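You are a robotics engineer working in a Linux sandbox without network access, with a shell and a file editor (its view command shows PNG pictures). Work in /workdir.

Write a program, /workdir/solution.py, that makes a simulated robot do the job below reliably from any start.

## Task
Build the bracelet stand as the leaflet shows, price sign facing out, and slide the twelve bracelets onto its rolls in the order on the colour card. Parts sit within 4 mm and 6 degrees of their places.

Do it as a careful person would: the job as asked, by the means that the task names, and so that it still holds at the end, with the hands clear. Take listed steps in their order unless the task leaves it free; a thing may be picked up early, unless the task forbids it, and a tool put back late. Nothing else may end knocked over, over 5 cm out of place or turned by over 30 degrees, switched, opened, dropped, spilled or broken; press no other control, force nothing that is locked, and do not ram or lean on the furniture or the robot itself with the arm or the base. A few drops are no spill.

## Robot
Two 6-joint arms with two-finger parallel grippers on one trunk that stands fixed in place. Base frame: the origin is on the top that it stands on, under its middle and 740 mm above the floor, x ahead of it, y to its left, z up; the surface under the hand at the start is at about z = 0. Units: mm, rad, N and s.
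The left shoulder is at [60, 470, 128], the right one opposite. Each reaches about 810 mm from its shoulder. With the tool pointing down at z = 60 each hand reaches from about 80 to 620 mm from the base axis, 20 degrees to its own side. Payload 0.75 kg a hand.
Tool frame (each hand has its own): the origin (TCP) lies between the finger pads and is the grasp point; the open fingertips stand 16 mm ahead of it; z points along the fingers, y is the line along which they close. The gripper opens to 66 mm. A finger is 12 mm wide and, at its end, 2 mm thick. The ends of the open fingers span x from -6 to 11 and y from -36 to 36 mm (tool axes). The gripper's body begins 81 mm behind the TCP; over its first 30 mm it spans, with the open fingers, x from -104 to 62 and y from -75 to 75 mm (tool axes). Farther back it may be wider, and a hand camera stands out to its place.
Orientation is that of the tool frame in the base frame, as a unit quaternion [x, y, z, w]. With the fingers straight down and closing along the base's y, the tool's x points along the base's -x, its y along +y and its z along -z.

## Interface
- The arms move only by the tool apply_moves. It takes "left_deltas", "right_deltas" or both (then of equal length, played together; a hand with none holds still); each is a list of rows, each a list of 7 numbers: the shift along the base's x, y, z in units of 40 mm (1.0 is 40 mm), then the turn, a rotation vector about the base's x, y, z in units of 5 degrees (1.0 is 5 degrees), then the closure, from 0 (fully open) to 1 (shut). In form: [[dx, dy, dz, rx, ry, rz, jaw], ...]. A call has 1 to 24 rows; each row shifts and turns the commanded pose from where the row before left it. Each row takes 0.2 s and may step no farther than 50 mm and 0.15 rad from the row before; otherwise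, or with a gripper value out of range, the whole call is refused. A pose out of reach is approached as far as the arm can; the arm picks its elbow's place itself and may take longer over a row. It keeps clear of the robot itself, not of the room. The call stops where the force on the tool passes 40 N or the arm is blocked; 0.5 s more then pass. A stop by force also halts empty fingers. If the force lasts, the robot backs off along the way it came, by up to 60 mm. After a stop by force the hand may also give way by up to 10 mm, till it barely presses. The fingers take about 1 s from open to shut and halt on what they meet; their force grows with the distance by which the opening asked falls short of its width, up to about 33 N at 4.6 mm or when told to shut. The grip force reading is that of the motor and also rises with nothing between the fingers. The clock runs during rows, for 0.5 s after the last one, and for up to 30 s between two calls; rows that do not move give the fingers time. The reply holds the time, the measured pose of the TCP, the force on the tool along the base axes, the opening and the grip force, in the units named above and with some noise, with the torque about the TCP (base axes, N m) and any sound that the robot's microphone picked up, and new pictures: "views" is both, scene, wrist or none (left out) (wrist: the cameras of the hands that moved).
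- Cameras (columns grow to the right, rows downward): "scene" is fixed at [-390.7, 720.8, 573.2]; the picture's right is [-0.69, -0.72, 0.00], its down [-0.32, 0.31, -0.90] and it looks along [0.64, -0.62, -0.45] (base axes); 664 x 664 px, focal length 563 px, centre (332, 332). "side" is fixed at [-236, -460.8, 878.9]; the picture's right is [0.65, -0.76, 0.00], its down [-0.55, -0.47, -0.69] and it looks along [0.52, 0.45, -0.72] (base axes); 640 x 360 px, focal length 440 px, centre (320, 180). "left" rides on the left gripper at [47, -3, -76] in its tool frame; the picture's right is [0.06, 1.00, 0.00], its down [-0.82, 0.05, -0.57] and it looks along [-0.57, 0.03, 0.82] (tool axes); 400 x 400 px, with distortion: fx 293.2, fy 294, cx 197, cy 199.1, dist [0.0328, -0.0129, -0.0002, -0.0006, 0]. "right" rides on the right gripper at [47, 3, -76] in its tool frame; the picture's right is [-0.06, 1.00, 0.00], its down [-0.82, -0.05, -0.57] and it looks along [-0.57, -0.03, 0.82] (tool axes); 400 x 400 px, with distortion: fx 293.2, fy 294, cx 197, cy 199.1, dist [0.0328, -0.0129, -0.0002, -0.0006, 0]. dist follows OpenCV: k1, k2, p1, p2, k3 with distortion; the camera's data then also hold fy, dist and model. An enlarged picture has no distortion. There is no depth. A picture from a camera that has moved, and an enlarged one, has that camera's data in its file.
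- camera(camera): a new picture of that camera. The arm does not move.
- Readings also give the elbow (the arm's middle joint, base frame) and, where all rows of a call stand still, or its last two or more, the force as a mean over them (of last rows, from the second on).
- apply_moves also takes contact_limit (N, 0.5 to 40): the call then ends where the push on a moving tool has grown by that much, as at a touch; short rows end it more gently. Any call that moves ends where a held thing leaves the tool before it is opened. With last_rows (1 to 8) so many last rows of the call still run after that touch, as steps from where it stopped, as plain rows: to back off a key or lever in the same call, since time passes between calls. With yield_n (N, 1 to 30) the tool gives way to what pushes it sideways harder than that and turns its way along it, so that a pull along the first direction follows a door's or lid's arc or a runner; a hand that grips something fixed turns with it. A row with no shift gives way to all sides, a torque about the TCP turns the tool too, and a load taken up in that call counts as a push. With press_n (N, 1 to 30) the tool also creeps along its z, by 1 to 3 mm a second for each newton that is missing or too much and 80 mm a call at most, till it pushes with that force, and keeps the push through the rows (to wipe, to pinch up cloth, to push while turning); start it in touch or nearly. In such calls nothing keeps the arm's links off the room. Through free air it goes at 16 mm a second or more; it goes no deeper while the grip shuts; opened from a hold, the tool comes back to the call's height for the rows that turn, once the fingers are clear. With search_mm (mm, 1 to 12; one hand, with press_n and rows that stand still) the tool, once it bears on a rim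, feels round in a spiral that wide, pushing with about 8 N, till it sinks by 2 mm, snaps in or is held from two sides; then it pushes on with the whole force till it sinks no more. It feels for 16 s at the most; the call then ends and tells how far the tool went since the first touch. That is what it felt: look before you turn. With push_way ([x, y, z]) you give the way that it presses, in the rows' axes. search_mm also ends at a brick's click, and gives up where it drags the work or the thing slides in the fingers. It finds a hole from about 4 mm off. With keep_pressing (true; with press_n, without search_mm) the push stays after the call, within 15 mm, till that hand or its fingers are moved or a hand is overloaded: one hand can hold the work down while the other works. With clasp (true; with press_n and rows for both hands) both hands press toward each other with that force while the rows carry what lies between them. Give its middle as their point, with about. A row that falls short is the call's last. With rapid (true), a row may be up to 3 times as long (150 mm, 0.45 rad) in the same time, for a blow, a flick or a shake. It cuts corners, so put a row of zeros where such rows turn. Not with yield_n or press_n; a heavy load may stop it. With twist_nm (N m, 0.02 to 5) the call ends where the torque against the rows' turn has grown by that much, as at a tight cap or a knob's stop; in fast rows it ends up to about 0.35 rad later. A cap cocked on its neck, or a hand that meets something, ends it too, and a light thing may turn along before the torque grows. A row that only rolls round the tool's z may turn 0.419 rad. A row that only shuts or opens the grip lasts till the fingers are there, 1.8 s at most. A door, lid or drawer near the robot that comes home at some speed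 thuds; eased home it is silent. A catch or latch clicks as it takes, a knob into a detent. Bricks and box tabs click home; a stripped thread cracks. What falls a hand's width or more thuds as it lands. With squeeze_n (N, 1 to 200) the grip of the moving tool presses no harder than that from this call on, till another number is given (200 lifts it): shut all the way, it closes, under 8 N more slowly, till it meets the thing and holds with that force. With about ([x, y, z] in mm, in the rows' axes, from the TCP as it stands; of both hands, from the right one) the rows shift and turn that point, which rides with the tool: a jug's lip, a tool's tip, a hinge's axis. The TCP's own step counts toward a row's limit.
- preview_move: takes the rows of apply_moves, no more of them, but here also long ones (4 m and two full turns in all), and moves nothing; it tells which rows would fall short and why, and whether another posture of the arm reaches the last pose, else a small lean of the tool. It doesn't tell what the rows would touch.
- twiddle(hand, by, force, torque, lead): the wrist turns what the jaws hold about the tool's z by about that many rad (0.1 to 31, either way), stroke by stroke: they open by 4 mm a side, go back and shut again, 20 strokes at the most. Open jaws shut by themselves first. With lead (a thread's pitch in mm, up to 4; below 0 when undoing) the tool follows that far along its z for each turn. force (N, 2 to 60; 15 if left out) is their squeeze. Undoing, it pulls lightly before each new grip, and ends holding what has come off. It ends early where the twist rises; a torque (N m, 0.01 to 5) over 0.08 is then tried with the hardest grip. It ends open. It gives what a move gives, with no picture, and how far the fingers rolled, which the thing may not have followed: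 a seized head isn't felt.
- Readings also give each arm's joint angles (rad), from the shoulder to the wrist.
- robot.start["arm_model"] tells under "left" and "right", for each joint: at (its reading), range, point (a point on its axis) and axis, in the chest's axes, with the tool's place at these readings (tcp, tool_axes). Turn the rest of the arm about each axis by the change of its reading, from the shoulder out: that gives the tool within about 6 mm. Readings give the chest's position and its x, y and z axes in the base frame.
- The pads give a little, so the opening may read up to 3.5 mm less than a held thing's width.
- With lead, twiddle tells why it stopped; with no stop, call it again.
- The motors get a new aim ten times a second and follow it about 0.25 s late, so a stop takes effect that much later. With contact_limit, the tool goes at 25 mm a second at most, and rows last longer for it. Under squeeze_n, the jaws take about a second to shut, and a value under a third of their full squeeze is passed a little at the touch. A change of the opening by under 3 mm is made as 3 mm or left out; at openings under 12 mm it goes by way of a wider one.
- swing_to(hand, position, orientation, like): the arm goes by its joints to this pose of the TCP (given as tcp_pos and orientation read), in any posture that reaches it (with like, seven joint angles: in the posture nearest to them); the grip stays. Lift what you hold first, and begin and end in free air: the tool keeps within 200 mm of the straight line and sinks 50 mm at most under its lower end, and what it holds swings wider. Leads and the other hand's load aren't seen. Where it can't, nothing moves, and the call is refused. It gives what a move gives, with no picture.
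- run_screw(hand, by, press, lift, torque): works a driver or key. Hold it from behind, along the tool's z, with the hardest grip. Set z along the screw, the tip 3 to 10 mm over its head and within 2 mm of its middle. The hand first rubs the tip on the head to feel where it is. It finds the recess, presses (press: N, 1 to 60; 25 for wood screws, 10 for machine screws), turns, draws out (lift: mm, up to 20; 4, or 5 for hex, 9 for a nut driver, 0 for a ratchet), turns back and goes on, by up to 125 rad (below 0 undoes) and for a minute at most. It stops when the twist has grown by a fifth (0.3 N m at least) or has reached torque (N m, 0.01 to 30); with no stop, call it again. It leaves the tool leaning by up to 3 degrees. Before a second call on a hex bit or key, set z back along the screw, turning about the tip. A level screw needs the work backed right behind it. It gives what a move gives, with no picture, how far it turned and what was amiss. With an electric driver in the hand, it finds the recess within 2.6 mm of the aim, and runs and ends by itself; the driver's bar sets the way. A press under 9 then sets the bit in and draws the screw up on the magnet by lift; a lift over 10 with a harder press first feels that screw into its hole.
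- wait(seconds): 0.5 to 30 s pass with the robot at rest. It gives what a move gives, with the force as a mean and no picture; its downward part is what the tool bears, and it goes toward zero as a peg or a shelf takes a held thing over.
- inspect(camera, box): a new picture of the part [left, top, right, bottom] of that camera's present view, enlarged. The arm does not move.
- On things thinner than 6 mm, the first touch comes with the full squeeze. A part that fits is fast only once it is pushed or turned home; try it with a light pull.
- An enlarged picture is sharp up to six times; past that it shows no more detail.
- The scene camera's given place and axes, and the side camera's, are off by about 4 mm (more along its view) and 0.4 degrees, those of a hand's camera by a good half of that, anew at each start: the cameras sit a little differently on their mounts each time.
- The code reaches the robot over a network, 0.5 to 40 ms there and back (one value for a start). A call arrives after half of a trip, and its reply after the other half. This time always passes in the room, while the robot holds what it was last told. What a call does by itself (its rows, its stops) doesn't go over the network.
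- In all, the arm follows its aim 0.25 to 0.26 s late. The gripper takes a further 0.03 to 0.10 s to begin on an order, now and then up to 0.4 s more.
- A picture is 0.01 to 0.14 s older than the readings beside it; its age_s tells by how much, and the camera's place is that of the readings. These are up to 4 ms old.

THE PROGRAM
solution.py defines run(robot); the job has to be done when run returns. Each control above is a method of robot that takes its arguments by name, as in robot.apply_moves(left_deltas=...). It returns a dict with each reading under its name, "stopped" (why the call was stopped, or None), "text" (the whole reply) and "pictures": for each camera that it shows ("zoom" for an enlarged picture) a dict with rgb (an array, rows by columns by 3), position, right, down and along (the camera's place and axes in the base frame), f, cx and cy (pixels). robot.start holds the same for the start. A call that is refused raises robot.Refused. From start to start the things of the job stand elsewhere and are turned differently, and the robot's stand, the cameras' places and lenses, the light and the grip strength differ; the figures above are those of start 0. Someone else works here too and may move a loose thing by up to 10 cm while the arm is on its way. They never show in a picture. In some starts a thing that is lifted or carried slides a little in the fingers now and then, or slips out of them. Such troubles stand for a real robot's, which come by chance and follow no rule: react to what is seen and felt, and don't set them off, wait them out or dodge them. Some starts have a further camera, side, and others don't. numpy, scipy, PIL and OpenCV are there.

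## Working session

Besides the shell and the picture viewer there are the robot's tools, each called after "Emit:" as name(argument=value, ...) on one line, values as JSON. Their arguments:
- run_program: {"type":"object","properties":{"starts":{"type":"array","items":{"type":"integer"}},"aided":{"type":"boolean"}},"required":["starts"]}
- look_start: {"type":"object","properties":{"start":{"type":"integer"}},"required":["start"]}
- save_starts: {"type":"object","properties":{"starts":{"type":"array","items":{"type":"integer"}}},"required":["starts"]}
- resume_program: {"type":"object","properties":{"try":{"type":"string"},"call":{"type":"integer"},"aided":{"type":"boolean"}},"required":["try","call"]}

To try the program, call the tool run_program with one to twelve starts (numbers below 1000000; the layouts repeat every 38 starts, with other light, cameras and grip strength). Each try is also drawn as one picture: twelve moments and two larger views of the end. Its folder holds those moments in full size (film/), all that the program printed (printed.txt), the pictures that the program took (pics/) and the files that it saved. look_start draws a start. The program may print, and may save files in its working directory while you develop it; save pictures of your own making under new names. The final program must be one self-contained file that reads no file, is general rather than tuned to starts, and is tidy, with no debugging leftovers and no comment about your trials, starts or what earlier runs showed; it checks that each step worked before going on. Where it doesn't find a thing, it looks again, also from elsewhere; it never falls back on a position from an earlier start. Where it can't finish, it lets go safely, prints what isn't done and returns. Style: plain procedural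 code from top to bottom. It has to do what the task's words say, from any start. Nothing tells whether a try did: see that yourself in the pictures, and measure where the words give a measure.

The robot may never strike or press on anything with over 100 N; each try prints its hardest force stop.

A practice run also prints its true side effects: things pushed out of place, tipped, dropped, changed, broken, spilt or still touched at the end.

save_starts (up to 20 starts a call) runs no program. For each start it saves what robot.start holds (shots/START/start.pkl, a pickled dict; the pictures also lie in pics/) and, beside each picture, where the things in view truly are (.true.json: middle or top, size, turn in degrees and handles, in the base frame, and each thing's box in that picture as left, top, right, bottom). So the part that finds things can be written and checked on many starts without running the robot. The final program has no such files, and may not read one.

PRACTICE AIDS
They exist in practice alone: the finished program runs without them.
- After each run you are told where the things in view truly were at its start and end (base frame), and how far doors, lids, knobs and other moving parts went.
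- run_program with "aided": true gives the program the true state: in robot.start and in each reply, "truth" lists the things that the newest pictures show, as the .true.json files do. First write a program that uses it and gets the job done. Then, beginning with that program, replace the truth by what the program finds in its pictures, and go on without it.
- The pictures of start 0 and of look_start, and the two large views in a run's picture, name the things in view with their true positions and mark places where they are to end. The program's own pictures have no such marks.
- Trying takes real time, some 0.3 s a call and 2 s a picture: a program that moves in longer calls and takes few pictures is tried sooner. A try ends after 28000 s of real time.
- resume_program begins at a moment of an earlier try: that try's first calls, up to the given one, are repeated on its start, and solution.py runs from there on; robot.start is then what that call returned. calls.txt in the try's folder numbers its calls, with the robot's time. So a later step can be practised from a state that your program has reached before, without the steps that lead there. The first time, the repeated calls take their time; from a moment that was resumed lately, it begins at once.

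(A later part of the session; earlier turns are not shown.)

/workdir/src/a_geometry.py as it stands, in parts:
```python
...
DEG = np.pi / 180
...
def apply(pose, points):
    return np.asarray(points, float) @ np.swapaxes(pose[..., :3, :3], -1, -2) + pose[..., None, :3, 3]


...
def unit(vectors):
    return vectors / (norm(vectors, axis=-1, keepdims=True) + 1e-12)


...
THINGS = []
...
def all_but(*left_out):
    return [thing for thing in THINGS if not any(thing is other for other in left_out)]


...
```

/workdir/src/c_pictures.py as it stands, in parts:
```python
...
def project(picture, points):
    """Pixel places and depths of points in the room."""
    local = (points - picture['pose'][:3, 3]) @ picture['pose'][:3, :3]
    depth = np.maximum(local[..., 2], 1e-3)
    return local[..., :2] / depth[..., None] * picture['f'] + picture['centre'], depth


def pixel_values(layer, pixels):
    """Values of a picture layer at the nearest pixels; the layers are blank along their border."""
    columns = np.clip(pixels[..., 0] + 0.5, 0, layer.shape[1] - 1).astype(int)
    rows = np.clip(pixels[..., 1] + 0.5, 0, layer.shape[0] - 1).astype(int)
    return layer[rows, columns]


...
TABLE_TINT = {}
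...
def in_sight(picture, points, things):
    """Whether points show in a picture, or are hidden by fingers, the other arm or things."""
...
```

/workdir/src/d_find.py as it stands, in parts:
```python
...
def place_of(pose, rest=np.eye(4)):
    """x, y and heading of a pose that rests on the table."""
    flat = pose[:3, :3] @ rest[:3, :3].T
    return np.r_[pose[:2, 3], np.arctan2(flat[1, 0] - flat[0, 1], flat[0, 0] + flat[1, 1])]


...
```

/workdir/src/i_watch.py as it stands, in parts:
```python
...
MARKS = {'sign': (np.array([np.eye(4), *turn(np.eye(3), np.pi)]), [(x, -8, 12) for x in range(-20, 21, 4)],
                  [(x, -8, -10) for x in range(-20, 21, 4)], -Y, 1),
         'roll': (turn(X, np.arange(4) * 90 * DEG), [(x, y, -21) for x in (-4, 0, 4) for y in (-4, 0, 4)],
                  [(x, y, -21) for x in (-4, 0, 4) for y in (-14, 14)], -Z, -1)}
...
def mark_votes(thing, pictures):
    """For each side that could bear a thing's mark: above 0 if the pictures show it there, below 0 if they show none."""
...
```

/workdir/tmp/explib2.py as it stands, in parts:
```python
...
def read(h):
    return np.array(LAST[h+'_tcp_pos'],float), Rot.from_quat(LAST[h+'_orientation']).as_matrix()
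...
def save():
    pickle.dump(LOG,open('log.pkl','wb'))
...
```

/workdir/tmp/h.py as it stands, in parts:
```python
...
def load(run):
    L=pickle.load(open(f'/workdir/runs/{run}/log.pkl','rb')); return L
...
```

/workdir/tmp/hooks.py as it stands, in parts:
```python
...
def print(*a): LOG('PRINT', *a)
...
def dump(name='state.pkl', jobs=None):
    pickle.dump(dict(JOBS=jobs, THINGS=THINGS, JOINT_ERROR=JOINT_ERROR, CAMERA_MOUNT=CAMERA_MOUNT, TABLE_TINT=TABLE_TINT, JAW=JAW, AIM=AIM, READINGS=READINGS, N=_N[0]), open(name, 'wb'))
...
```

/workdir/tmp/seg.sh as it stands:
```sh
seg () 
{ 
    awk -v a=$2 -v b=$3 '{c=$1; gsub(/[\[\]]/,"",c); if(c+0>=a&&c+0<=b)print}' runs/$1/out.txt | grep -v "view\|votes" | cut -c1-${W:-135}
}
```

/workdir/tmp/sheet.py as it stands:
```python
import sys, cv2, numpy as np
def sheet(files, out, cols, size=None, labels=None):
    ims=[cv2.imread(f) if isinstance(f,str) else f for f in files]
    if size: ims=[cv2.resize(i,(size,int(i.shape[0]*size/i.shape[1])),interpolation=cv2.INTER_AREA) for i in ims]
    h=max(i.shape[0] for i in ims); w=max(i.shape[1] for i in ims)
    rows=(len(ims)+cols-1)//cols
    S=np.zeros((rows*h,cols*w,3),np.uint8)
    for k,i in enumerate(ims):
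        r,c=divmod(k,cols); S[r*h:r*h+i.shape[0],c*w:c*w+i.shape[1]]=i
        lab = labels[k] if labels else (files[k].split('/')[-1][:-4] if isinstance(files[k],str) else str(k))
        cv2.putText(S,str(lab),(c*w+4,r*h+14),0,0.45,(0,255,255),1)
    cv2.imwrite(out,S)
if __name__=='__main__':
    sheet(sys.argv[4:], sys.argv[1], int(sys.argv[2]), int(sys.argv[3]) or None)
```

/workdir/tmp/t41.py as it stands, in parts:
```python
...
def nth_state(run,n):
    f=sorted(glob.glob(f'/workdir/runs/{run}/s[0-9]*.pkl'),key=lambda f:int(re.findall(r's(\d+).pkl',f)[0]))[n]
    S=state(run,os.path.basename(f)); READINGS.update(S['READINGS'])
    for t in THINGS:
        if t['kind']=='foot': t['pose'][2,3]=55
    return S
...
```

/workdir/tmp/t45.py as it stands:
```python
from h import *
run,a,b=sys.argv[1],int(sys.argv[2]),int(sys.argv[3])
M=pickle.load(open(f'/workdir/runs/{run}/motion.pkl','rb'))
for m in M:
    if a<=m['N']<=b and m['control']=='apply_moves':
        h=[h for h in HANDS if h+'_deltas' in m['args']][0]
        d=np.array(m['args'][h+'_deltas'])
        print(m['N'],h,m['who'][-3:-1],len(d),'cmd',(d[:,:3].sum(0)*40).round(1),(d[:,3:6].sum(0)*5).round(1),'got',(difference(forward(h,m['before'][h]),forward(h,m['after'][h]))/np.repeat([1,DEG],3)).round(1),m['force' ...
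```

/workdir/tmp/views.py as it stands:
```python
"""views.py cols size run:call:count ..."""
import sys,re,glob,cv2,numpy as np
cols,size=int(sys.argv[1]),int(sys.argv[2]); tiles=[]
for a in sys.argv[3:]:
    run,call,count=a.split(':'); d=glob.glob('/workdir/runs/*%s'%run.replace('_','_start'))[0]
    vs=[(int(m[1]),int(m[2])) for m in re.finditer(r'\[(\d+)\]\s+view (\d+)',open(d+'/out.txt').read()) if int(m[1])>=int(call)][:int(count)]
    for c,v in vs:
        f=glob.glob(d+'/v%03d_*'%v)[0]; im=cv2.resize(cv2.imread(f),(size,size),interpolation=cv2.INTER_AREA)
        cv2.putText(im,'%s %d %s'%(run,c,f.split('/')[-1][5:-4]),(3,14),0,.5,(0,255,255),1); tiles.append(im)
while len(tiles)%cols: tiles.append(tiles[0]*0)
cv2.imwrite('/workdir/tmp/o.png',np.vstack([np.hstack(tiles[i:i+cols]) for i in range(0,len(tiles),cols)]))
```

View /workdir/tmp/o.png

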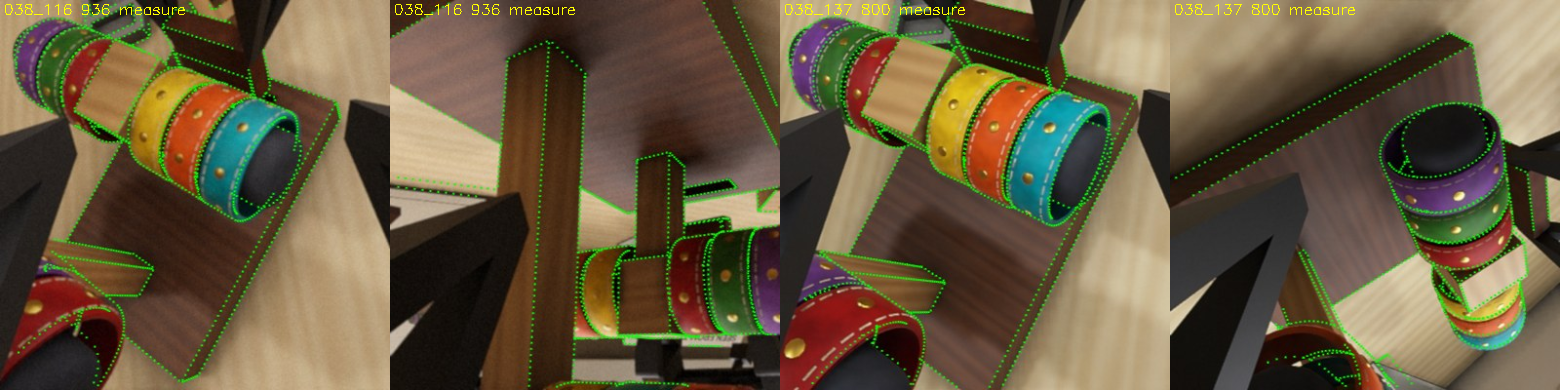

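```bash
cd /workdir; cat tmp/hooks.py; sed -n '/^def in_sight/,/^def /p;/^def pixel_values/,/^def /p;/^def paint(/,/^def /p' src/c_pictures.py; du -sh runs; df -h . | tail -1
```

```text
import sys, builtins, pickle, time, traceback, os
np.set_printoptions(precision=2, suppress=True, linewidth=170)
_OUT = open('out.txt', 'w'); _N = [0, 0]; _T0 = time.time(); TRUTH = {}; _KEEP = []
def LOG(*a): builtins.print('[%d]' % _N[0], *a, file=_OUT, flush=True)
def SHOW(pic, tag, things=None):
    im = pic['rgb'][..., ::-1].clip(0, 255).astype(np.uint8).copy(); eye = pic['pose'][:3, 3]
    for t in (THINGS if things is None else things):
        if t['kind'] in ('trunk', 'foot'): continue
        P, W = edge_points(t, eye, max(.5, 5 * norm(t['pose'][:3, 3] - eye) / pic['f'])); s = in_sight(pic, P, THINGS)
        for u in project(pic, P[s])[0]: cv2.circle(im, tuple(np.int32(u * 16)), 8, (0, 255, 0), -1, cv2.LINE_AA, 4)
    _N[1] += 1; cv2.imwrite('v%03d_%s.jpg' % (_N[1], tag.replace(' ', '_')), im, [cv2.IMWRITE_JPEG_QUALITY, 88]); LOG('   view', _N[1], tag)
def print(*a): LOG('PRINT', *a)
_call = call
def call(control, **a):
    r = _call(control, **a); _N[0] += 1
    if r.get('truth'): TRUTH['now'] = r['truth']
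    if 'out of reach' in r['text'] or 'heard' in r['text'] or 'sound' in r['text']:
        LOG('TEXT', [l for l in r['text'].split('\n') if 'out of reach' in l or 'heard' in l or 'sound' in l])
    return r
def truth(name, near=None):
    c = [t for t in TRUTH.get('now', []) if name in t['name']]
    if near is not None: c = sorted(c, key=lambda t: norm(np.array(t['centre']) - near))[:1]
    return [(t['centre'], t['yaw'], t.get('tilt')) for t in c]
def dump(name='state.pkl', jobs=None):
    pickle.dump(dict(JOBS=jobs, THINGS=THINGS, JOINT_ERROR=JOINT_ERROR, CAMERA_MOUNT=CAMERA_MOUNT, TABLE_TINT=TABLE_TINT, JAW=JAW, AIM=AIM, READINGS=READINGS, N=_N[0]), open(name, 'wb'))
_run = run
def run(robot):
    try: _run(robot)
    except Exception: LOG(traceback.format_exc()); builtins.print(traceback.format_exc()[-600:])
    dump(); LOG('real time', round(time.time() - _T0), 'cpu', round(time.process_time()))
def restore(path):
    S = pickle.load(open(path, 'rb'))
    THINGS[:] = S['THINGS']; _N[0] = S['N']
    for t in THINGS: t.setdefault('lost', False); t.setdefault('failed grasps', [])
    for k, v in S.items():
        if k not in ('THINGS', 'N', 'READINGS', 'JOBS'): globals()[k].update(v)
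    return S.get('JOBS')
def begin(robot, path=None):
    global ROBOT
    ROBOT = robot; READINGS.update({k: v for k, v in robot.start.items() if k.startswith(HANDS)})
    if path: return restore(path)
def kind_of(kind): return [t for t in THINGS if t['kind'] == kind]
_align = align; _REC = []; _PIC = {}
def align(things, pictures, spread, others=None):
    res = _align(things, pictures, spread, others)
    if sys._getframe(1).f_code.co_name in ('refit', 'steady'):
        for p in pictures:
            key = p['rgb'][::40, ::40].tobytes()
            if key not in _PIC: _PIC[key] = p['rgb'].clip(0, 255).round().astype(np.uint8)
        _REC.append(dict(N=_N[0], things=[dict(t) for t in things], others=[dict(t) for t in others], spread=spread, res=res, tint=dict(TABLE_TINT),
                         pictures=[dict(p, rgb=_PIC[p['rgb'][::40, ::40].tobytes()], paints={}) for p in pictures]))
    return res
_run2 = run
def run(robot):
    _run2(robot); pickle.dump(_REC, open('aligns.pkl', 'wb'))
_call3 = call; _MOT = []
def call(control, **a):
    before = {h: read_joints(h) for h in HANDS}
    r = _call3(control, **a)
    _MOT.append(dict(N=_N[0], control=control, args=a, before=before, after={h: read_joints(h) for h in HANDS}, clock=r.get('clock'), stopped=r.get('stopped'), short='out of reach' in r['text'],
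                     held={h: held_by(h) and held_by(h)['kind'] for h in HANDS}, force={h: READINGS[h + '_ft_force'] for h in HANDS}, who=[f.name for f in traceback.extract_stack()[-5:-1]]))
    return r
_run3 = run
def run(robot):
    _run3(robot); pickle.dump(_MOT, open('motion.pkl', 'wb'))
def pixel_values(layer, pixels):
    """Values of a picture layer at the nearest pixels; the layers are blank along their border."""
    columns = np.clip(pixels[..., 0] + 0.5, 0, layer.shape[1] - 1).astype(int)
    rows = np.clip(pixels[..., 1] + 0.5, 0, layer.shape[0] - 1).astype(int)
    return layer[rows, columns]


def finger_points(opening, side, points=FINGER_OUTLINE):
def paint(picture, name):
    """How much, from 0 to 1, each pixel looks like a paint. Colours are judged against the table's."""
    def above(value, level, softness):
        return np.clip(0.5 + (value - level) / softness, 0, 1)

    layers = picture['paints']
    if not layers:
        red, blue, light = tints(cv2.GaussianBlur(picture['rgb'], (0, 0), 0.7)) - np.float32(TABLE_TINT[picture['hand']])[:, None, None]
        hue, vivid, warm, ruddy = np.arctan2(blue, red) / DEG, np.hypot(red, blue), red - blue, 2 * red + blue
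        for colour, (middle, width, least) in HUES.items():
            layers[colour] = above(width, np.abs((hue - middle + 180) % 360 - 180), 8) * above(vivid, least, 0.2)
        layers['coloured'] = np.max(list(layers.values()), 0)
        plain = 1 - layers['coloured']
        layers['walnut'] = plain * above(ruddy, 0.24 + 0.15 * warm.clip(0), 0.1) * above(-0.1, light, 0.2)
        layers['oak'] = (plain - layers['walnut']) * above(warm, np.clip(0.15 - 0.35 * light, 0.08, 0.3), 0.15)
        neutral = plain * above(-0.13, warm, 0.1) * above(0.2, ruddy, 0.1)
        layers['velvet'] = neutral * above(-0.5, light, 0.25)
        layers['pale'] = neutral * above(light, -0.95, 0.3) * np.where(picture['rgb'][..., 1] > 250, 0.5, 1).astype(np.float32)
        layers['bare'] = 1 - layers['pale']
    return layers[name]


def paints_of(thing):
def in_sight(picture, points, things):
    """Whether points show in a picture, or are hidden by fingers, the other arm or things."""
    eye = picture['pose'][:3, 3]
    pixels, depth = project(picture, points)
    seen = (depth > 30) & pixel_values(picture['free'], pixels)
    centres, radii = picture['balls']
    rays = points - eye
    along = np.clip((centres - eye) @ rays.T / (rays ** 2).sum(1), 0, 1)
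    miss = ((centres - eye) ** 2).sum(1)[:, None] + (along ** 2) * (rays ** 2).sum(1) - 2 * along * ((centres - eye) @ rays.T)
    seen &= (miss > (radii[:, None] + 2) ** 2).all(0)
    for thing in things:
        to_thing = thing['pose'][:3, 3] - eye
        near = seen & (norm(np.cross(unit(rays), to_thing), axis=1) < radius_of(thing['kind']))
        if near.any():
            seen[near] = ~in_the_way(thing, eye, points[near])
    return seen


BINS = np.arange(-40, 41)


def edge_profiles(picture, points, ways, centre, spread):
6.7G	runs
/dev/vda        252G  8.3G   73G  11% /
```

```bash
cd /workdir/tmp; cat > t51.py <<'E'
from h import *
import os
out=[]
for d in sorted(glob.glob('/workdir/runs/03[2348]_*')+glob.glob('/workdir/runs/037_*')):
    if not os.path.exists(d+'/aligns.pkl'): continue
    R=pickle.load(open(d+'/aligns.pkl','rb')); seen=set()
    for r in R:
        t=r['things'][0]
        if t['kind'] in('sign','roll') and len(r['things'])==1 and r['res'][1]>0.7:
            for p in r['pictures']:
                key=(p['rgb'][::40,::40].tobytes(),t['kind'])
                if key in seen: continue
                seen.add(key)
                out.append(dict(run=d.split('/')[-1],N=r['N'],thing=dict(t,pose=r['res'][0]@t['pose'],on=None),others=[dict(o,on=None) for o in r['others']],pic=p,tint=r['tint'],share=r['res'][1]))
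pickle.dump(out,open('marks.pkl','wb')); print(len(out), sum(o['thing']['kind']=='sign' for o in out))
E
python3 t51.py
cat > t52.py <<'E'
from h import *
M=pickle.load(open('marks.pkl','rb'))
rows=[]
turns=MARKS['sign'][0]
mark=[(x,-8,z) for x in range(-24,25,4) for z in range(3,20,3)]; beside=[(x,-8,z) for x in range(-24,25,4) for z in range(-19,-4,3)]
for i,m in enumerate(M):
    t=m['thing']
    if t['kind']!='sign' or abs(t['pose'][2,2])<0.8: continue
    p=dict(m['pic'],rgb=m['pic']['rgb'].astype(np.float32),paints={}); THINGS[:]=m['others']+[t]; TABLE_TINT.update(m['tint'])
    old=mark_votes(t,[p])
    for k,pose in enumerate(t['pose']@turns):
        pts=[apply(pose,c) for c in (mark,beside)]
        seen=[in_sight(p,c,all_but(t)) for c in pts]
        f=unit(p['pose'][:3,3]-pose[:3,3])@pose[:3,:3]@-Y
        if f>0.25 and min(map(np.mean,seen))>0.3:
            l=[np.percentile(pixel_values(p['rgb'][...,1],project(p,c[s])[0]),(35,50))+5 for c,s in zip(pts,seen)]
            rows.append((i,k,pose[2,2]>0,f,min(map(np.mean,seen)),old[k],*np.log(l[0]/l[1]),bool(t['hand'])))
rows=np.array(rows,float); np.save('rows.npy',rows)
up=rows[:,2]>0
print(len(rows))
for name,sel in(('upside down',~up),('upright',up)):
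    print(name,sel.sum()); 
    for c in (5,6,7): print(np.histogram(rows[sel,c]+(0.35 if c==5 else 0),[-9,-.3,0.01,.1,.2,.3,.4,.5,.6,.69,1,9])[0])
print(rows[~up&((rows[:,5]>0)|(rows[:,7]>.3))])
print(rows[up&(rows[:,7]>.15)&(rows[:,7]<.6)])
E
python3 t52.py
```

```text
1075 361
386
upside down 194
[  0 179   4   0   0   6   1   0   0   4   0]
[97 90  4  0  1  1  1  0  0  0  0]
[97 89  5  0  1  1  0  0  0  1  0]
upright 192
[ 0 17 48 21  5  6  0  1  0 94  0]
[ 1  7 52 30  4  2  1  0  1  3 91]
[ 1  8 52 30  3  2  1  0  0  2 93]
[[ 276.      1.      0.      0.34    0.69    0.35   -0.23   -0.13    1.  ]
 [ 341.      1.      0.      0.45    0.35    0.      0.48    0.77    1.  ]
 [ 447.      1.      0.      0.39    0.59    0.35   -0.27   -0.22    1.  ]
 [ 780.      1.      0.      0.25    0.83   -0.01    0.32    0.31    1.  ]
 [ 855.      1.      0.      0.5     0.62    0.35    0.      0.      1.  ]
 [ 938.      1.      0.      0.49    0.65    0.06    0.04   -0.04    1.  ]
 [1030.      1.      0.      0.5     0.69    0.35   -0.05   -0.02    1.  ]]
[[  28.      3.      1.      0.26    1.     -0.02    0.16    0.21    1.  ]
 [  63.      3.      1.      0.61    1.     -0.22    0.17    0.15    0.  ]
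 [ 212.      3.      1.      0.73    1.     -0.18    0.13    0.17    0.  ]
 [ 218.      3.      1.      0.74    1.     -0.23    0.13    0.17    0.  ]
 [ 372.      0.      1.      0.69    1.     -0.1     0.22    0.18    0.  ]
 [ 439.      3.      1.      0.71    1.     -0.24    0.15    0.16    0.  ]
 [ 503.      3.      1.      0.75    1.     -0.2     0.15    0.16    0.  ]
 [ 506.      3.      1.      0.7     1.     -0.27    0.14    0.18    0.  ]
 [ 512.      3.      1.      0.43    0.94   -0.04    0.29    0.31    1.  ]
 [ 586.      0.      1.      0.68    0.54   -0.2     0.16    0.15    0.  ]
 [ 605.      3.      1.      0.4     0.71   -0.16    0.31    0.28    1.  ]
 [ 678.      3.      1.      0.38    1.      0.22    0.35    0.37    1.  ]
 [ 708.      3.      1.      0.76    1.     -0.28    0.12    0.16    0.  ]
 [ 755.      3.      1.      0.29    0.98   -0.02    0.43    0.43    1.  ]
 [ 820.      3.      1.      0.6     1.     -0.26    0.21    0.2     0.  ]
 [1060.      3.      1.      0.65    1.     -0.1     0.19    0.18    0.  ]
 [1066.      3.      1.      0.37    1.     -0.05    0.11    0.16    1.  ]]
```

```bash
cd /workdir; . tmp/seg.sh; for d in runs/038*; do grep -B2 "not where it was\|do not get" $d/out.txt | grep -v "view\|^--" | cut -c1-125 | sed "s/^/${d: -3} /"; done; python3 - <<'E'
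import glob,re,numpy as np
v=[]
for f in glob.glob('/workdir/runs/038*/out.txt'):
    v+=[np.linalg.norm(np.array(m.split(),float)) for m in re.findall(r'nearing \[(.*)\]',open(f).read())]
print(len(v),np.percentile(v,[50,90,97,99,100]))
E
seg 038_start132 145 172
```

```text
114 [106]    settle [-0.4  0.3  0.8] [-0.   0.1 -0.2]
114 [107]    nearing [-0.28  0.6  -7.12]
114 [107] PRINT Trying again: the fingers do not get to the base
114 [180]    refit sign [-12.12   6.77  -0.03   0.06  -0.09  -0.26] share 0.46 paint 0.48 doubt 1.08
114 [180] PRINT Trying again: the sign is not where it was
114 [194]    refit short post [-1.81 -7.93 -0.12  0.56 -0.02  0.28] share 0.50 paint 0.92 doubt 1.33
114 [194] PRINT Trying again: the short post is not where it was
118 [756]    refit sign [-5.29 -9.05  0.91  0.13  0.48  0.55] share 1.00 paint 0.63 doubt 0.50
118 [756] PRINT Trying again: the sign is not where it was
119 [242]    refit orange bracelet [13.55 -2.67 -3.96  0.71 -2.31 -0.18] share 0.63 paint 0.75 doubt 0.73
119 [242] PRINT Trying again: the orange bracelet is not where it was
119 [506]    refit green bracelet [ 0.05  4.67  7.44 -0.03  0.12 -0.01] share 0.71 paint 0.83 doubt 0.51
119 [506] PRINT Trying again: the green bracelet is not where it was
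119 [593]    refit purple bracelet [ 8.94 -3.7   1.6  -0.31 -0.12 -0.04] share 0.85 paint 0.84 doubt 0.52
119 [593] PRINT Trying again: the purple bracelet is not where it was
119 [745]    refit sign [ 9.45  7.44 -0.07  0.03 -0.09  1.36] share 0.57 paint 0.45 doubt 1.14
119 [745] PRINT Trying again: the sign is not where it was
131 [63]    nearing [-0.34 -1.99 -7.13]
131 [63] PRINT Trying again: the fingers do not get to the base
131 [779]    refit sign [ -3.57  -9.73 -12.47  -1.12  -0.33   1.1 ] share 0.86 paint 0.74 doubt 1.08
131 [779] PRINT Trying again: the sign is not where it was
131 [786]    refit sign [ 3.12  0.16 -0.19 -0.03  0.43  0.25] share 0.49 paint 0.29 doubt 1.09
131 [786] PRINT Trying again: the sign is not where it was
132 [253]    refit yellow bracelet [ 1.84 -7.79 -0.27  0.19  0.16 -0.  ] share 0.76 paint 0.97 doubt 0.52
132 [253] PRINT Trying again: the yellow bracelet is not where it was
137 [302]    refit orange bracelet [13.14  0.58 -3.52  0.81 -1.15 -0.01] share 0.74 paint 0.81 doubt 0.64
137 [302] PRINT Trying again: the orange bracelet is not where it was
380 [1.31702314 2.4105308  3.42839774 4.14932362 7.41030364]
[151]    refit base [ 0.05 -0.23  2.49 -0.6  -0.14 -0.13] share 0.92 paint 0.97 doubt 0.28
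[153]    settle [ 0.5  1.2 -0.4] [0.3 0.  0.3]
[154]    settle [-0.2 -0.3  0.9] [-0.1  0.1  0.3]
[155]    nearing [ 0.48  0.61 -0.98]
[156]    nearing [ 0.93  0.33 -2.61]
[156]    at grasp [ 0.93  0.33 -2.61] dislike 0.5
[157]    gripped 58.5 33.1
[162] stopped: stopped in row 4 (left hand): the arm was blocked; the commanded pose is now the measured one
[165] PRINT Trying again: the left hand was stopped
[167] PRINT Looking for the base
[169]   find base None [347.  24.  15.] 122 sum 1.01 max 1.01 share 0.96
[169]   find base None [362.  36.  15.] -35 sum 1.01 max 1.01 share 0.82
[169]   find base None [362.  31.  15.] 172 sum 0.96 max 0.96 share 0.28
[169] awkward 1.176580482114762
[169] == short post 
[171]    refit tall post [ -9.22  30.53   1.37  -0.17  -0.49 -11.46] share 0.91 paint 0.98 doubt 1.67
[171]    refit short post [-20.68  28.59   0.06  -0.06  -0.05  -5.18] share 0.60 paint 0.97 doubt 1.31
```

```bash
cd /workdir; . tmp/seg.sh; grep "found full\|holder" runs/038_start132/out.txt | head -5; seg 038_start132 171 182;  cd tmp; python3 t45.py 038_start132 157 166; python3 - <<'E'
from t41 import *
for n in (0,1):
    nth_state('038_start132',n); print([(t['kind'],place_of(t['pose'])*(1,1,1/DEG)) for t in THINGS if t['kind'] in('holder','short post','tall post','base')])
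E
cd ..; python3 tmp/views.py 4 390 038_132:149:4
```

```text
[55]   find full holder None [529. 193.  12.] -72 sum 7.21 max 1.03 share 0.93
[55] holder [  30. -111.]
[55] found full holder None [531. 197.  12.]
[450]    refit holder [-15.94  26.51  -0.13   0.18  -0.13 -10.77] share 0.91 paint 0.56 doubt 0.80
[171]    refit tall post [ -9.22  30.53   1.37  -0.17  -0.49 -11.46] share 0.91 paint 0.98 doubt 1.67
[171]    refit short post [-20.68  28.59   0.06  -0.06  -0.05  -5.18] share 0.60 paint 0.97 doubt 1.31
[174]    refit short post [ 1.32 -2.72  1.27 -0.56  0.11 -3.58] share 0.84 paint 0.94 doubt 0.73
[176]    nearing [1.77 0.31 0.03]
[177]    nearing [-0.82  0.04 -0.32]
[177]    at grasp [-0.82  0.04 -0.32] dislike 0.0
[178]    gripped 20.8 33.2
157 left ['take', 'set_jaw'] 4 cmd [0. 0. 0.] [0. 0. 0.] got [ 0.1  0.2 -1.1 -0.1 -0.3 -0. ] [1.9, -4.3, 0.2] q [-0.88  0.99  0.69  0.44  1.19 -1.03]
158 left ['leave', 'move'] 3 cmd [0. 0. 0.] [0. 0. 0.] got [-0.   0.  -0.  -0.1  0.1  0. ] [2.7, -3.1, 0.4] q [-0.88  0.99  0.69  0.44  1.19 -1.03]
159 left ['tow', 'move'] 24 cmd [-158.8   18.6    2.4] [-0.1 -0.3 13.2] got [-124.    40.3    5.5    0.6   -2.1   15.9] [13.5, -6.3, -1.9] q [-1.06  0.64  1.35  0.6   1.13 -1.63]
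160 left ['tow', 'move'] 24 cmd [-151.4  -37.8  -11.9] [ 1.   0.6 17.8] got [-125.7  -36.1    5.2   -0.9   -2.2   21.6] [13.2, 13.2, 8.7] q [-1.31  0.7   1.22  0.52  1.48 -2.13]
161 left ['tow', 'move'] 5 cmd [-16.3  -8.4   6.1] [-0.6 -0.2  2.1] got [-10.8  -7.3   0.6   0.3   0.2   2.5] [12.8, 8.8, 10.8] q [-1.33  0.74  1.15  0.5   1.55 -2.16]
162 left ['tow', 'move'] 9 cmd [-42.1 -19.2   0.5] [-0.   0.1 -0. ] got [-8.7 -6.8 -0.3  0.5 -0.4  1. ] [1.3, -8.8, 3.4] q [-1.35  0.77  1.1   0.49  1.59 -2.18]
163 left ['ease', 'move'] 3 cmd [0. 0. 0.] [0. 0. 0.] got [ 0.   0.   0.   0.  -0.  -0.1] [0.8, -9.6, 1.4] q [-1.35  0.77  1.1   0.49  1.59 -2.18]
164 left ['let_go', 'set_jaw'] 4 cmd [0. 0. 0.] [0. 0. 0.] got [-0.   0.4  0.3  0.1  0.   0. ] [0.0, 4.2, -1.5] q [-1.35  0.77  1.1   0.49  1.59 -2.18]
165 left ['leave', 'move'] 8 cmd [-25.7 -19.3  50.9] [-0.1  0.2 -0.1] got [-22.6 -18.1  48.3   0.1   0.4  -0.3] [-0.1, -4.8, 0.1] q [-1.4   0.78  0.91  0.49  1.77 -2.13]
166 left ['recover', '<lambda>'] 4 cmd [0. 0. 0.] [0. 0. 0.] got [ 0.  -0.   0.  -0.1 -0.   0. ] [0.4, -4.5, -0.4] q [-1.4   0.78  0.91  0.49  1.76 -2.13]
[('base', array([601.78, -13.69,  92.11])), ('holder', array([531.37, 196.97, -73.84])), ('short post', array([540.28, 166.24, -73.84])), ('tall post', array([522.47, 227.71, -73.84]))]
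[('base', array([348.74,  32.36, 130.39])), ('holder', array([531.37, 196.97, -73.84])), ('short post', array([540.28, 166.24, -73.84])), ('tall post', array([522.47, 227.71, -73.84]))]
```

View /workdir/tmp/o.png

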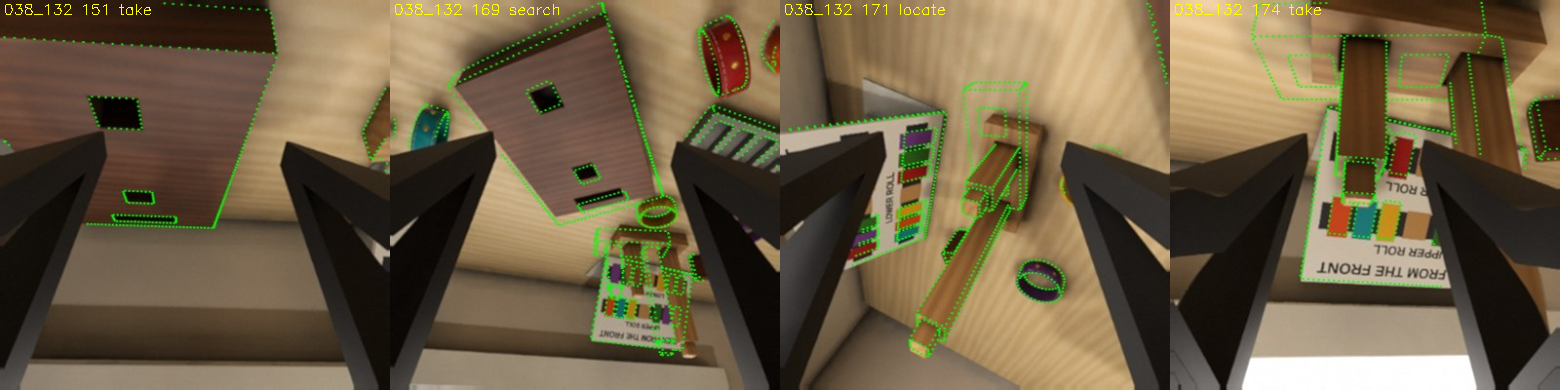

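```bash
cd /workdir/tmp; python3 t45.py 038_start114 104 109; python3 t45.py 038_start131 60 65; cd ..; cat src/b_arms.py | sed -n 1,109p
```

```text
104 left ['take', 'settle'] 6 cmd [-0.9 -3.1 -1.9] [-0.1  0.1  0.2] got [-2.6 -3.6 -1.6 -0.3  0.1  0.3] [-5.0, 4.5, -1.6] q [-0.73  0.63  1.23  0.16  1.19 -0.89]
105 left ['take', 'settle'] 6 cmd [ 1.7  0.5 -0.3] [ 0.2 -0.1 -0.1] got [ 1.2 -0.5 -1.8  0.3 -0.1 -0.1] [-1.1, 0.4, -1.3] q [-0.73  0.63  1.22  0.17  1.2  -0.89]
106 left ['take', 'settle'] 6 cmd [0.5 1.1 1.4] [-0.1  0.   0.1] got [ 0.9  0.7  0.6 -0.1 -0.1  0.2] [2.5, -2.0, -1.0] q [-0.73  0.63  1.22  0.17  1.19 -0.89]
107 left ['take', 'move'] 4 cmd [  2.4   0.3 -13.9] [-0.   0.1 -0.2] got [ 2.4 -0.1 -6.9 -0.4 -0.3 -0.1] [-1.8, 1.2, 5.2] q [-0.73  0.64  1.23  0.17  1.17 -0.89]
108 left ['recover', '<lambda>'] 4 cmd [0. 0. 0.] [0. 0. 0.] got [ 0.   0.   0.1 -0.  -0.  -0. ] [-2.3, 1.4, 4.9] q [-0.73  0.64  1.23  0.17  1.17 -0.89]
109 left ['leave', 'move'] 6 cmd [-10.5   0.7  46.8] [0.4 0.4 0.1] got [-10.5   0.8  40.3   0.7   0.8  -0.3] [-2.2, 1.5, -2.5] q [-0.74  0.58  1.19  0.16  1.28 -0.88]
60 right ['travel', 'follow'] 24 cmd [  43.3  468.8 -197.1] [  6.1 -25.1  25. ] got [  39.   466.4 -207.4    6.3  -26.4   23.2] [-2.0, -1.8, -1.5] q [ 1.13  0.5   1.36 -0.27  1.03  0.78]
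62 right ['take', 'move'] 4 cmd [ 13.2   4.1 -25.5] [ 0.  -0.1 -0.5] got [ 12.8   2.2 -25.5   0.   -0.   -0.8] [-2.2, -6.1, -2.8] q [ 1.11  0.55  1.35 -0.28  0.98  0.79]
63 right ['take', 'move'] 5 cmd [  8.1   5.2 -23.6] [ 0.  -0.1  0.3] got [  8.1   6.7 -16.8   0.4  -0.4   0.6] [-2.1, -3.0, 3.2] q [ 1.1   0.6   1.33 -0.28  0.94  0.78]
64 left ['recover', '<lambda>'] 4 cmd [0. 0. 0.] [0. 0. 0.] got [0. 0. 0. 0. 0. 0.] [-1.0, -1.2, -0.1] q [ 0.   -0.33  1.68  0.03  1.95 -0.01]
65 right ['recover', '<lambda>'] 4 cmd [0. 0. 0.] [0. 0. 0.] got [ 0.1 -0.   0.  -0.   0.  -0. ] [-1.3, -1.4, 2.7] q [ 1.1   0.6   1.33 -0.28  0.94  0.78]


# ---------------------------------------------------------------- the arms

SHOULDER = {'left': np.array([60, 470, 128.]), 'right': np.array([60, -470, 128.])}
JOINT_SIGNS = {'left': np.array([-1, 1, 1, -1, 1, -1]), 'right': np.ones(6)}
JOINT_LOW = np.array([-2.6, -1.7, 0.6, -2.85, 0.22, -2.8])
JOINT_HIGH = np.array([2.6, 1.1, 2.95, 2.85, 2.08, 2.8])
# By how much friction makes each joint trail its aim; what load adds to that, and how far load makes it sag.
TRAIL = np.array([2.5, 2, 6.5, 3.8, 3.6, 2.8]) / 1000
TRAIL_UNDER_LOAD = np.array([0, 6.5, 0, 0, 0, 0]) / 1000
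SAG = np.array([0, 10, 8, 0, 0, 0]) / 1000
FLANGE = turn(Y, 90 * DEG) @ frame((0, 0, 199.7))
# The edges of a finger as the hand's camera sees them; y counts from the pad.
FINGER_OUTLINE = np.array([(18.9, 22.8, -35), (8.23, 0.29, 17.26), (-1.85, 0.02, 16.59), (-25.7, 6.53, -50)])

READINGS = {}
AIM = {}
JAW = {hand: 0.0 for hand in HANDS}
JOINT_ERROR = {hand: np.zeros(6) for hand in HANDS}
CAMERA_MOUNT = {'left': frame((47.1, -3.0, -75.1), (-0.48991, -0.46186, 1.45909)),
                'right': frame((46.8, 3.2, -75.5), (-0.46855, -0.49781, 1.57433))}


def links(hand, q):
    """Poses of the forearm and the tool."""
    upper = frame(SHOULDER[hand]) @ turn(Z, q[..., 0]) @ turn(Y, q[..., 1])
    fore = upper @ frame((60, 0, 300)) @ turn(Y, q[..., 2] - np.pi / 2)
    tool = fore @ frame((300, 0, 0)) @ turn(X, q[..., 3]) @ turn(Y, q[..., 4]) @ turn(X, q[..., 5]) @ FLANGE
    return fore, tool


def forward(hand, q):
    return links(hand, q)[1]


def inverse(hand, tool):
    """Joint angles for tool poses; poses beyond reach give a straight elbow, which is out of range."""
    wrist = tool @ inv(FLANGE)
    x, y, z = np.moveaxis(wrist[..., :3, 3] - SHOULDER[hand], -1, 0)
    out, upper = np.hypot(x, y), np.hypot(60, 300)
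    span = np.hypot(out, z)
    rise = np.arctan2(z, out) + np.arccos(np.clip((span ** 2 + 60 ** 2) / (2 * upper * span), -1, 1))
    heading, shoulder = np.arctan2(y, x), np.arctan2(300, 60) - rise
    pitch = -np.arctan2(z - upper * np.sin(rise), out - upper * np.cos(rise))
    rest = turn(Y, -pitch) @ turn(Z, -heading) @ wrist
    return np.stack([heading, shoulder, pitch + np.pi / 2 - shoulder, np.arctan2(rest[..., 1, 0], -rest[..., 2, 0]),
                     np.arccos(np.clip(rest[..., 0, 0], -1, 1)), np.arctan2(rest[..., 0, 1], rest[..., 0, 2])], -1)


def loads(hand, q):
    """The leverage of the arm's weight on shoulder and elbow, in forearm lengths."""
    outward = turn(Z, q[:, 0])[:, :3, 0]
    elbow, tip = (((pose[:, :3, 3] - SHOULDER[hand]) * outward).sum(1) / 300 for pose in links(hand, q))
    on_elbow = 0.55 * np.sin(q[:, 1] + q[:, 2]) + 0.45 * (tip - elbow)
    return np.outer(on_elbow + 1.4 * elbow, np.eye(6)[1]) + np.outer(on_elbow, np.eye(6)[2])


def joint_room(q):
    """How far, in rad, the joint nearest to the end of its range is from it."""
    return np.minimum(q - JOINT_LOW, JOINT_HIGH - q).min(-1)


def read_joints(hand):
    """The joint readings, refined by the finer reading of the tool's place."""
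    tool = forward(hand, np.array(READINGS[hand + '_joint angles'])[[0, 1, 3, 4, 5, 6]] * JOINT_SIGNS[hand])
    tool[:3, 3] = READINGS[hand + '_tcp_pos']
    return inverse(hand, tool)


def joints(hand):
    return read_joints(hand) + JOINT_ERROR[hand]


def tool_pose(hand):
    return forward(hand, joints(hand))


def gap(hand):
    return READINGS[hand + '_finger_gap']


def hand_balls(opening):
    """Balls (x, y, z, radius) that fill the gripper, in the tool's frame."""
    balls = [(x, y, -94, 19) for x in (-12, 12) for y in range(-60, 61, 30)]
    balls += [(x, y, z, 17) for x, z in ((-97, -110), (-78, -119)) for y in (-10, 10)]
    balls += [(54, 0, -82, 14), (-50, 0, -125, 20), (0, 0, -135, 34), (0, 0, -170, 36), (0, 0, -205, 38)]
    for side in (-1, 1):
        balls.append((16, side * (opening / 2 + 20), -65, 18))
        for z in (15, 11, 5, -2, -11, -22, -36, -52, -68):
            radius = min(12.5, 1.2 + 0.21 * (17 - z))
            for x in np.linspace(radius - 2.5 - 0.35 * (17 - z), 8.5 + 0.2 * (17 - z) - radius, 3):
                balls.append((x, side * (opening / 2 + radius), z, radius))
    return np.array(balls, float)


def arm_balls(hand, q, in_hand):
    """Centres and radii of the balls that fill an arm and those given in its tool's frame."""
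    forearm, tool = links(hand, q)
    centres = [apply(tool, in_hand[:, :3]), apply(forearm, np.outer(np.arange(0, 260, 50), X))]
    return np.concatenate(centres, -2), np.r_[in_hand[:, 3], 50, [38] * 5]


def present_balls(hand):
    return arm_balls(hand, joints(hand), hand_balls(gap(hand)))


def other(hand):
    return HANDS[hand == 'left']
```

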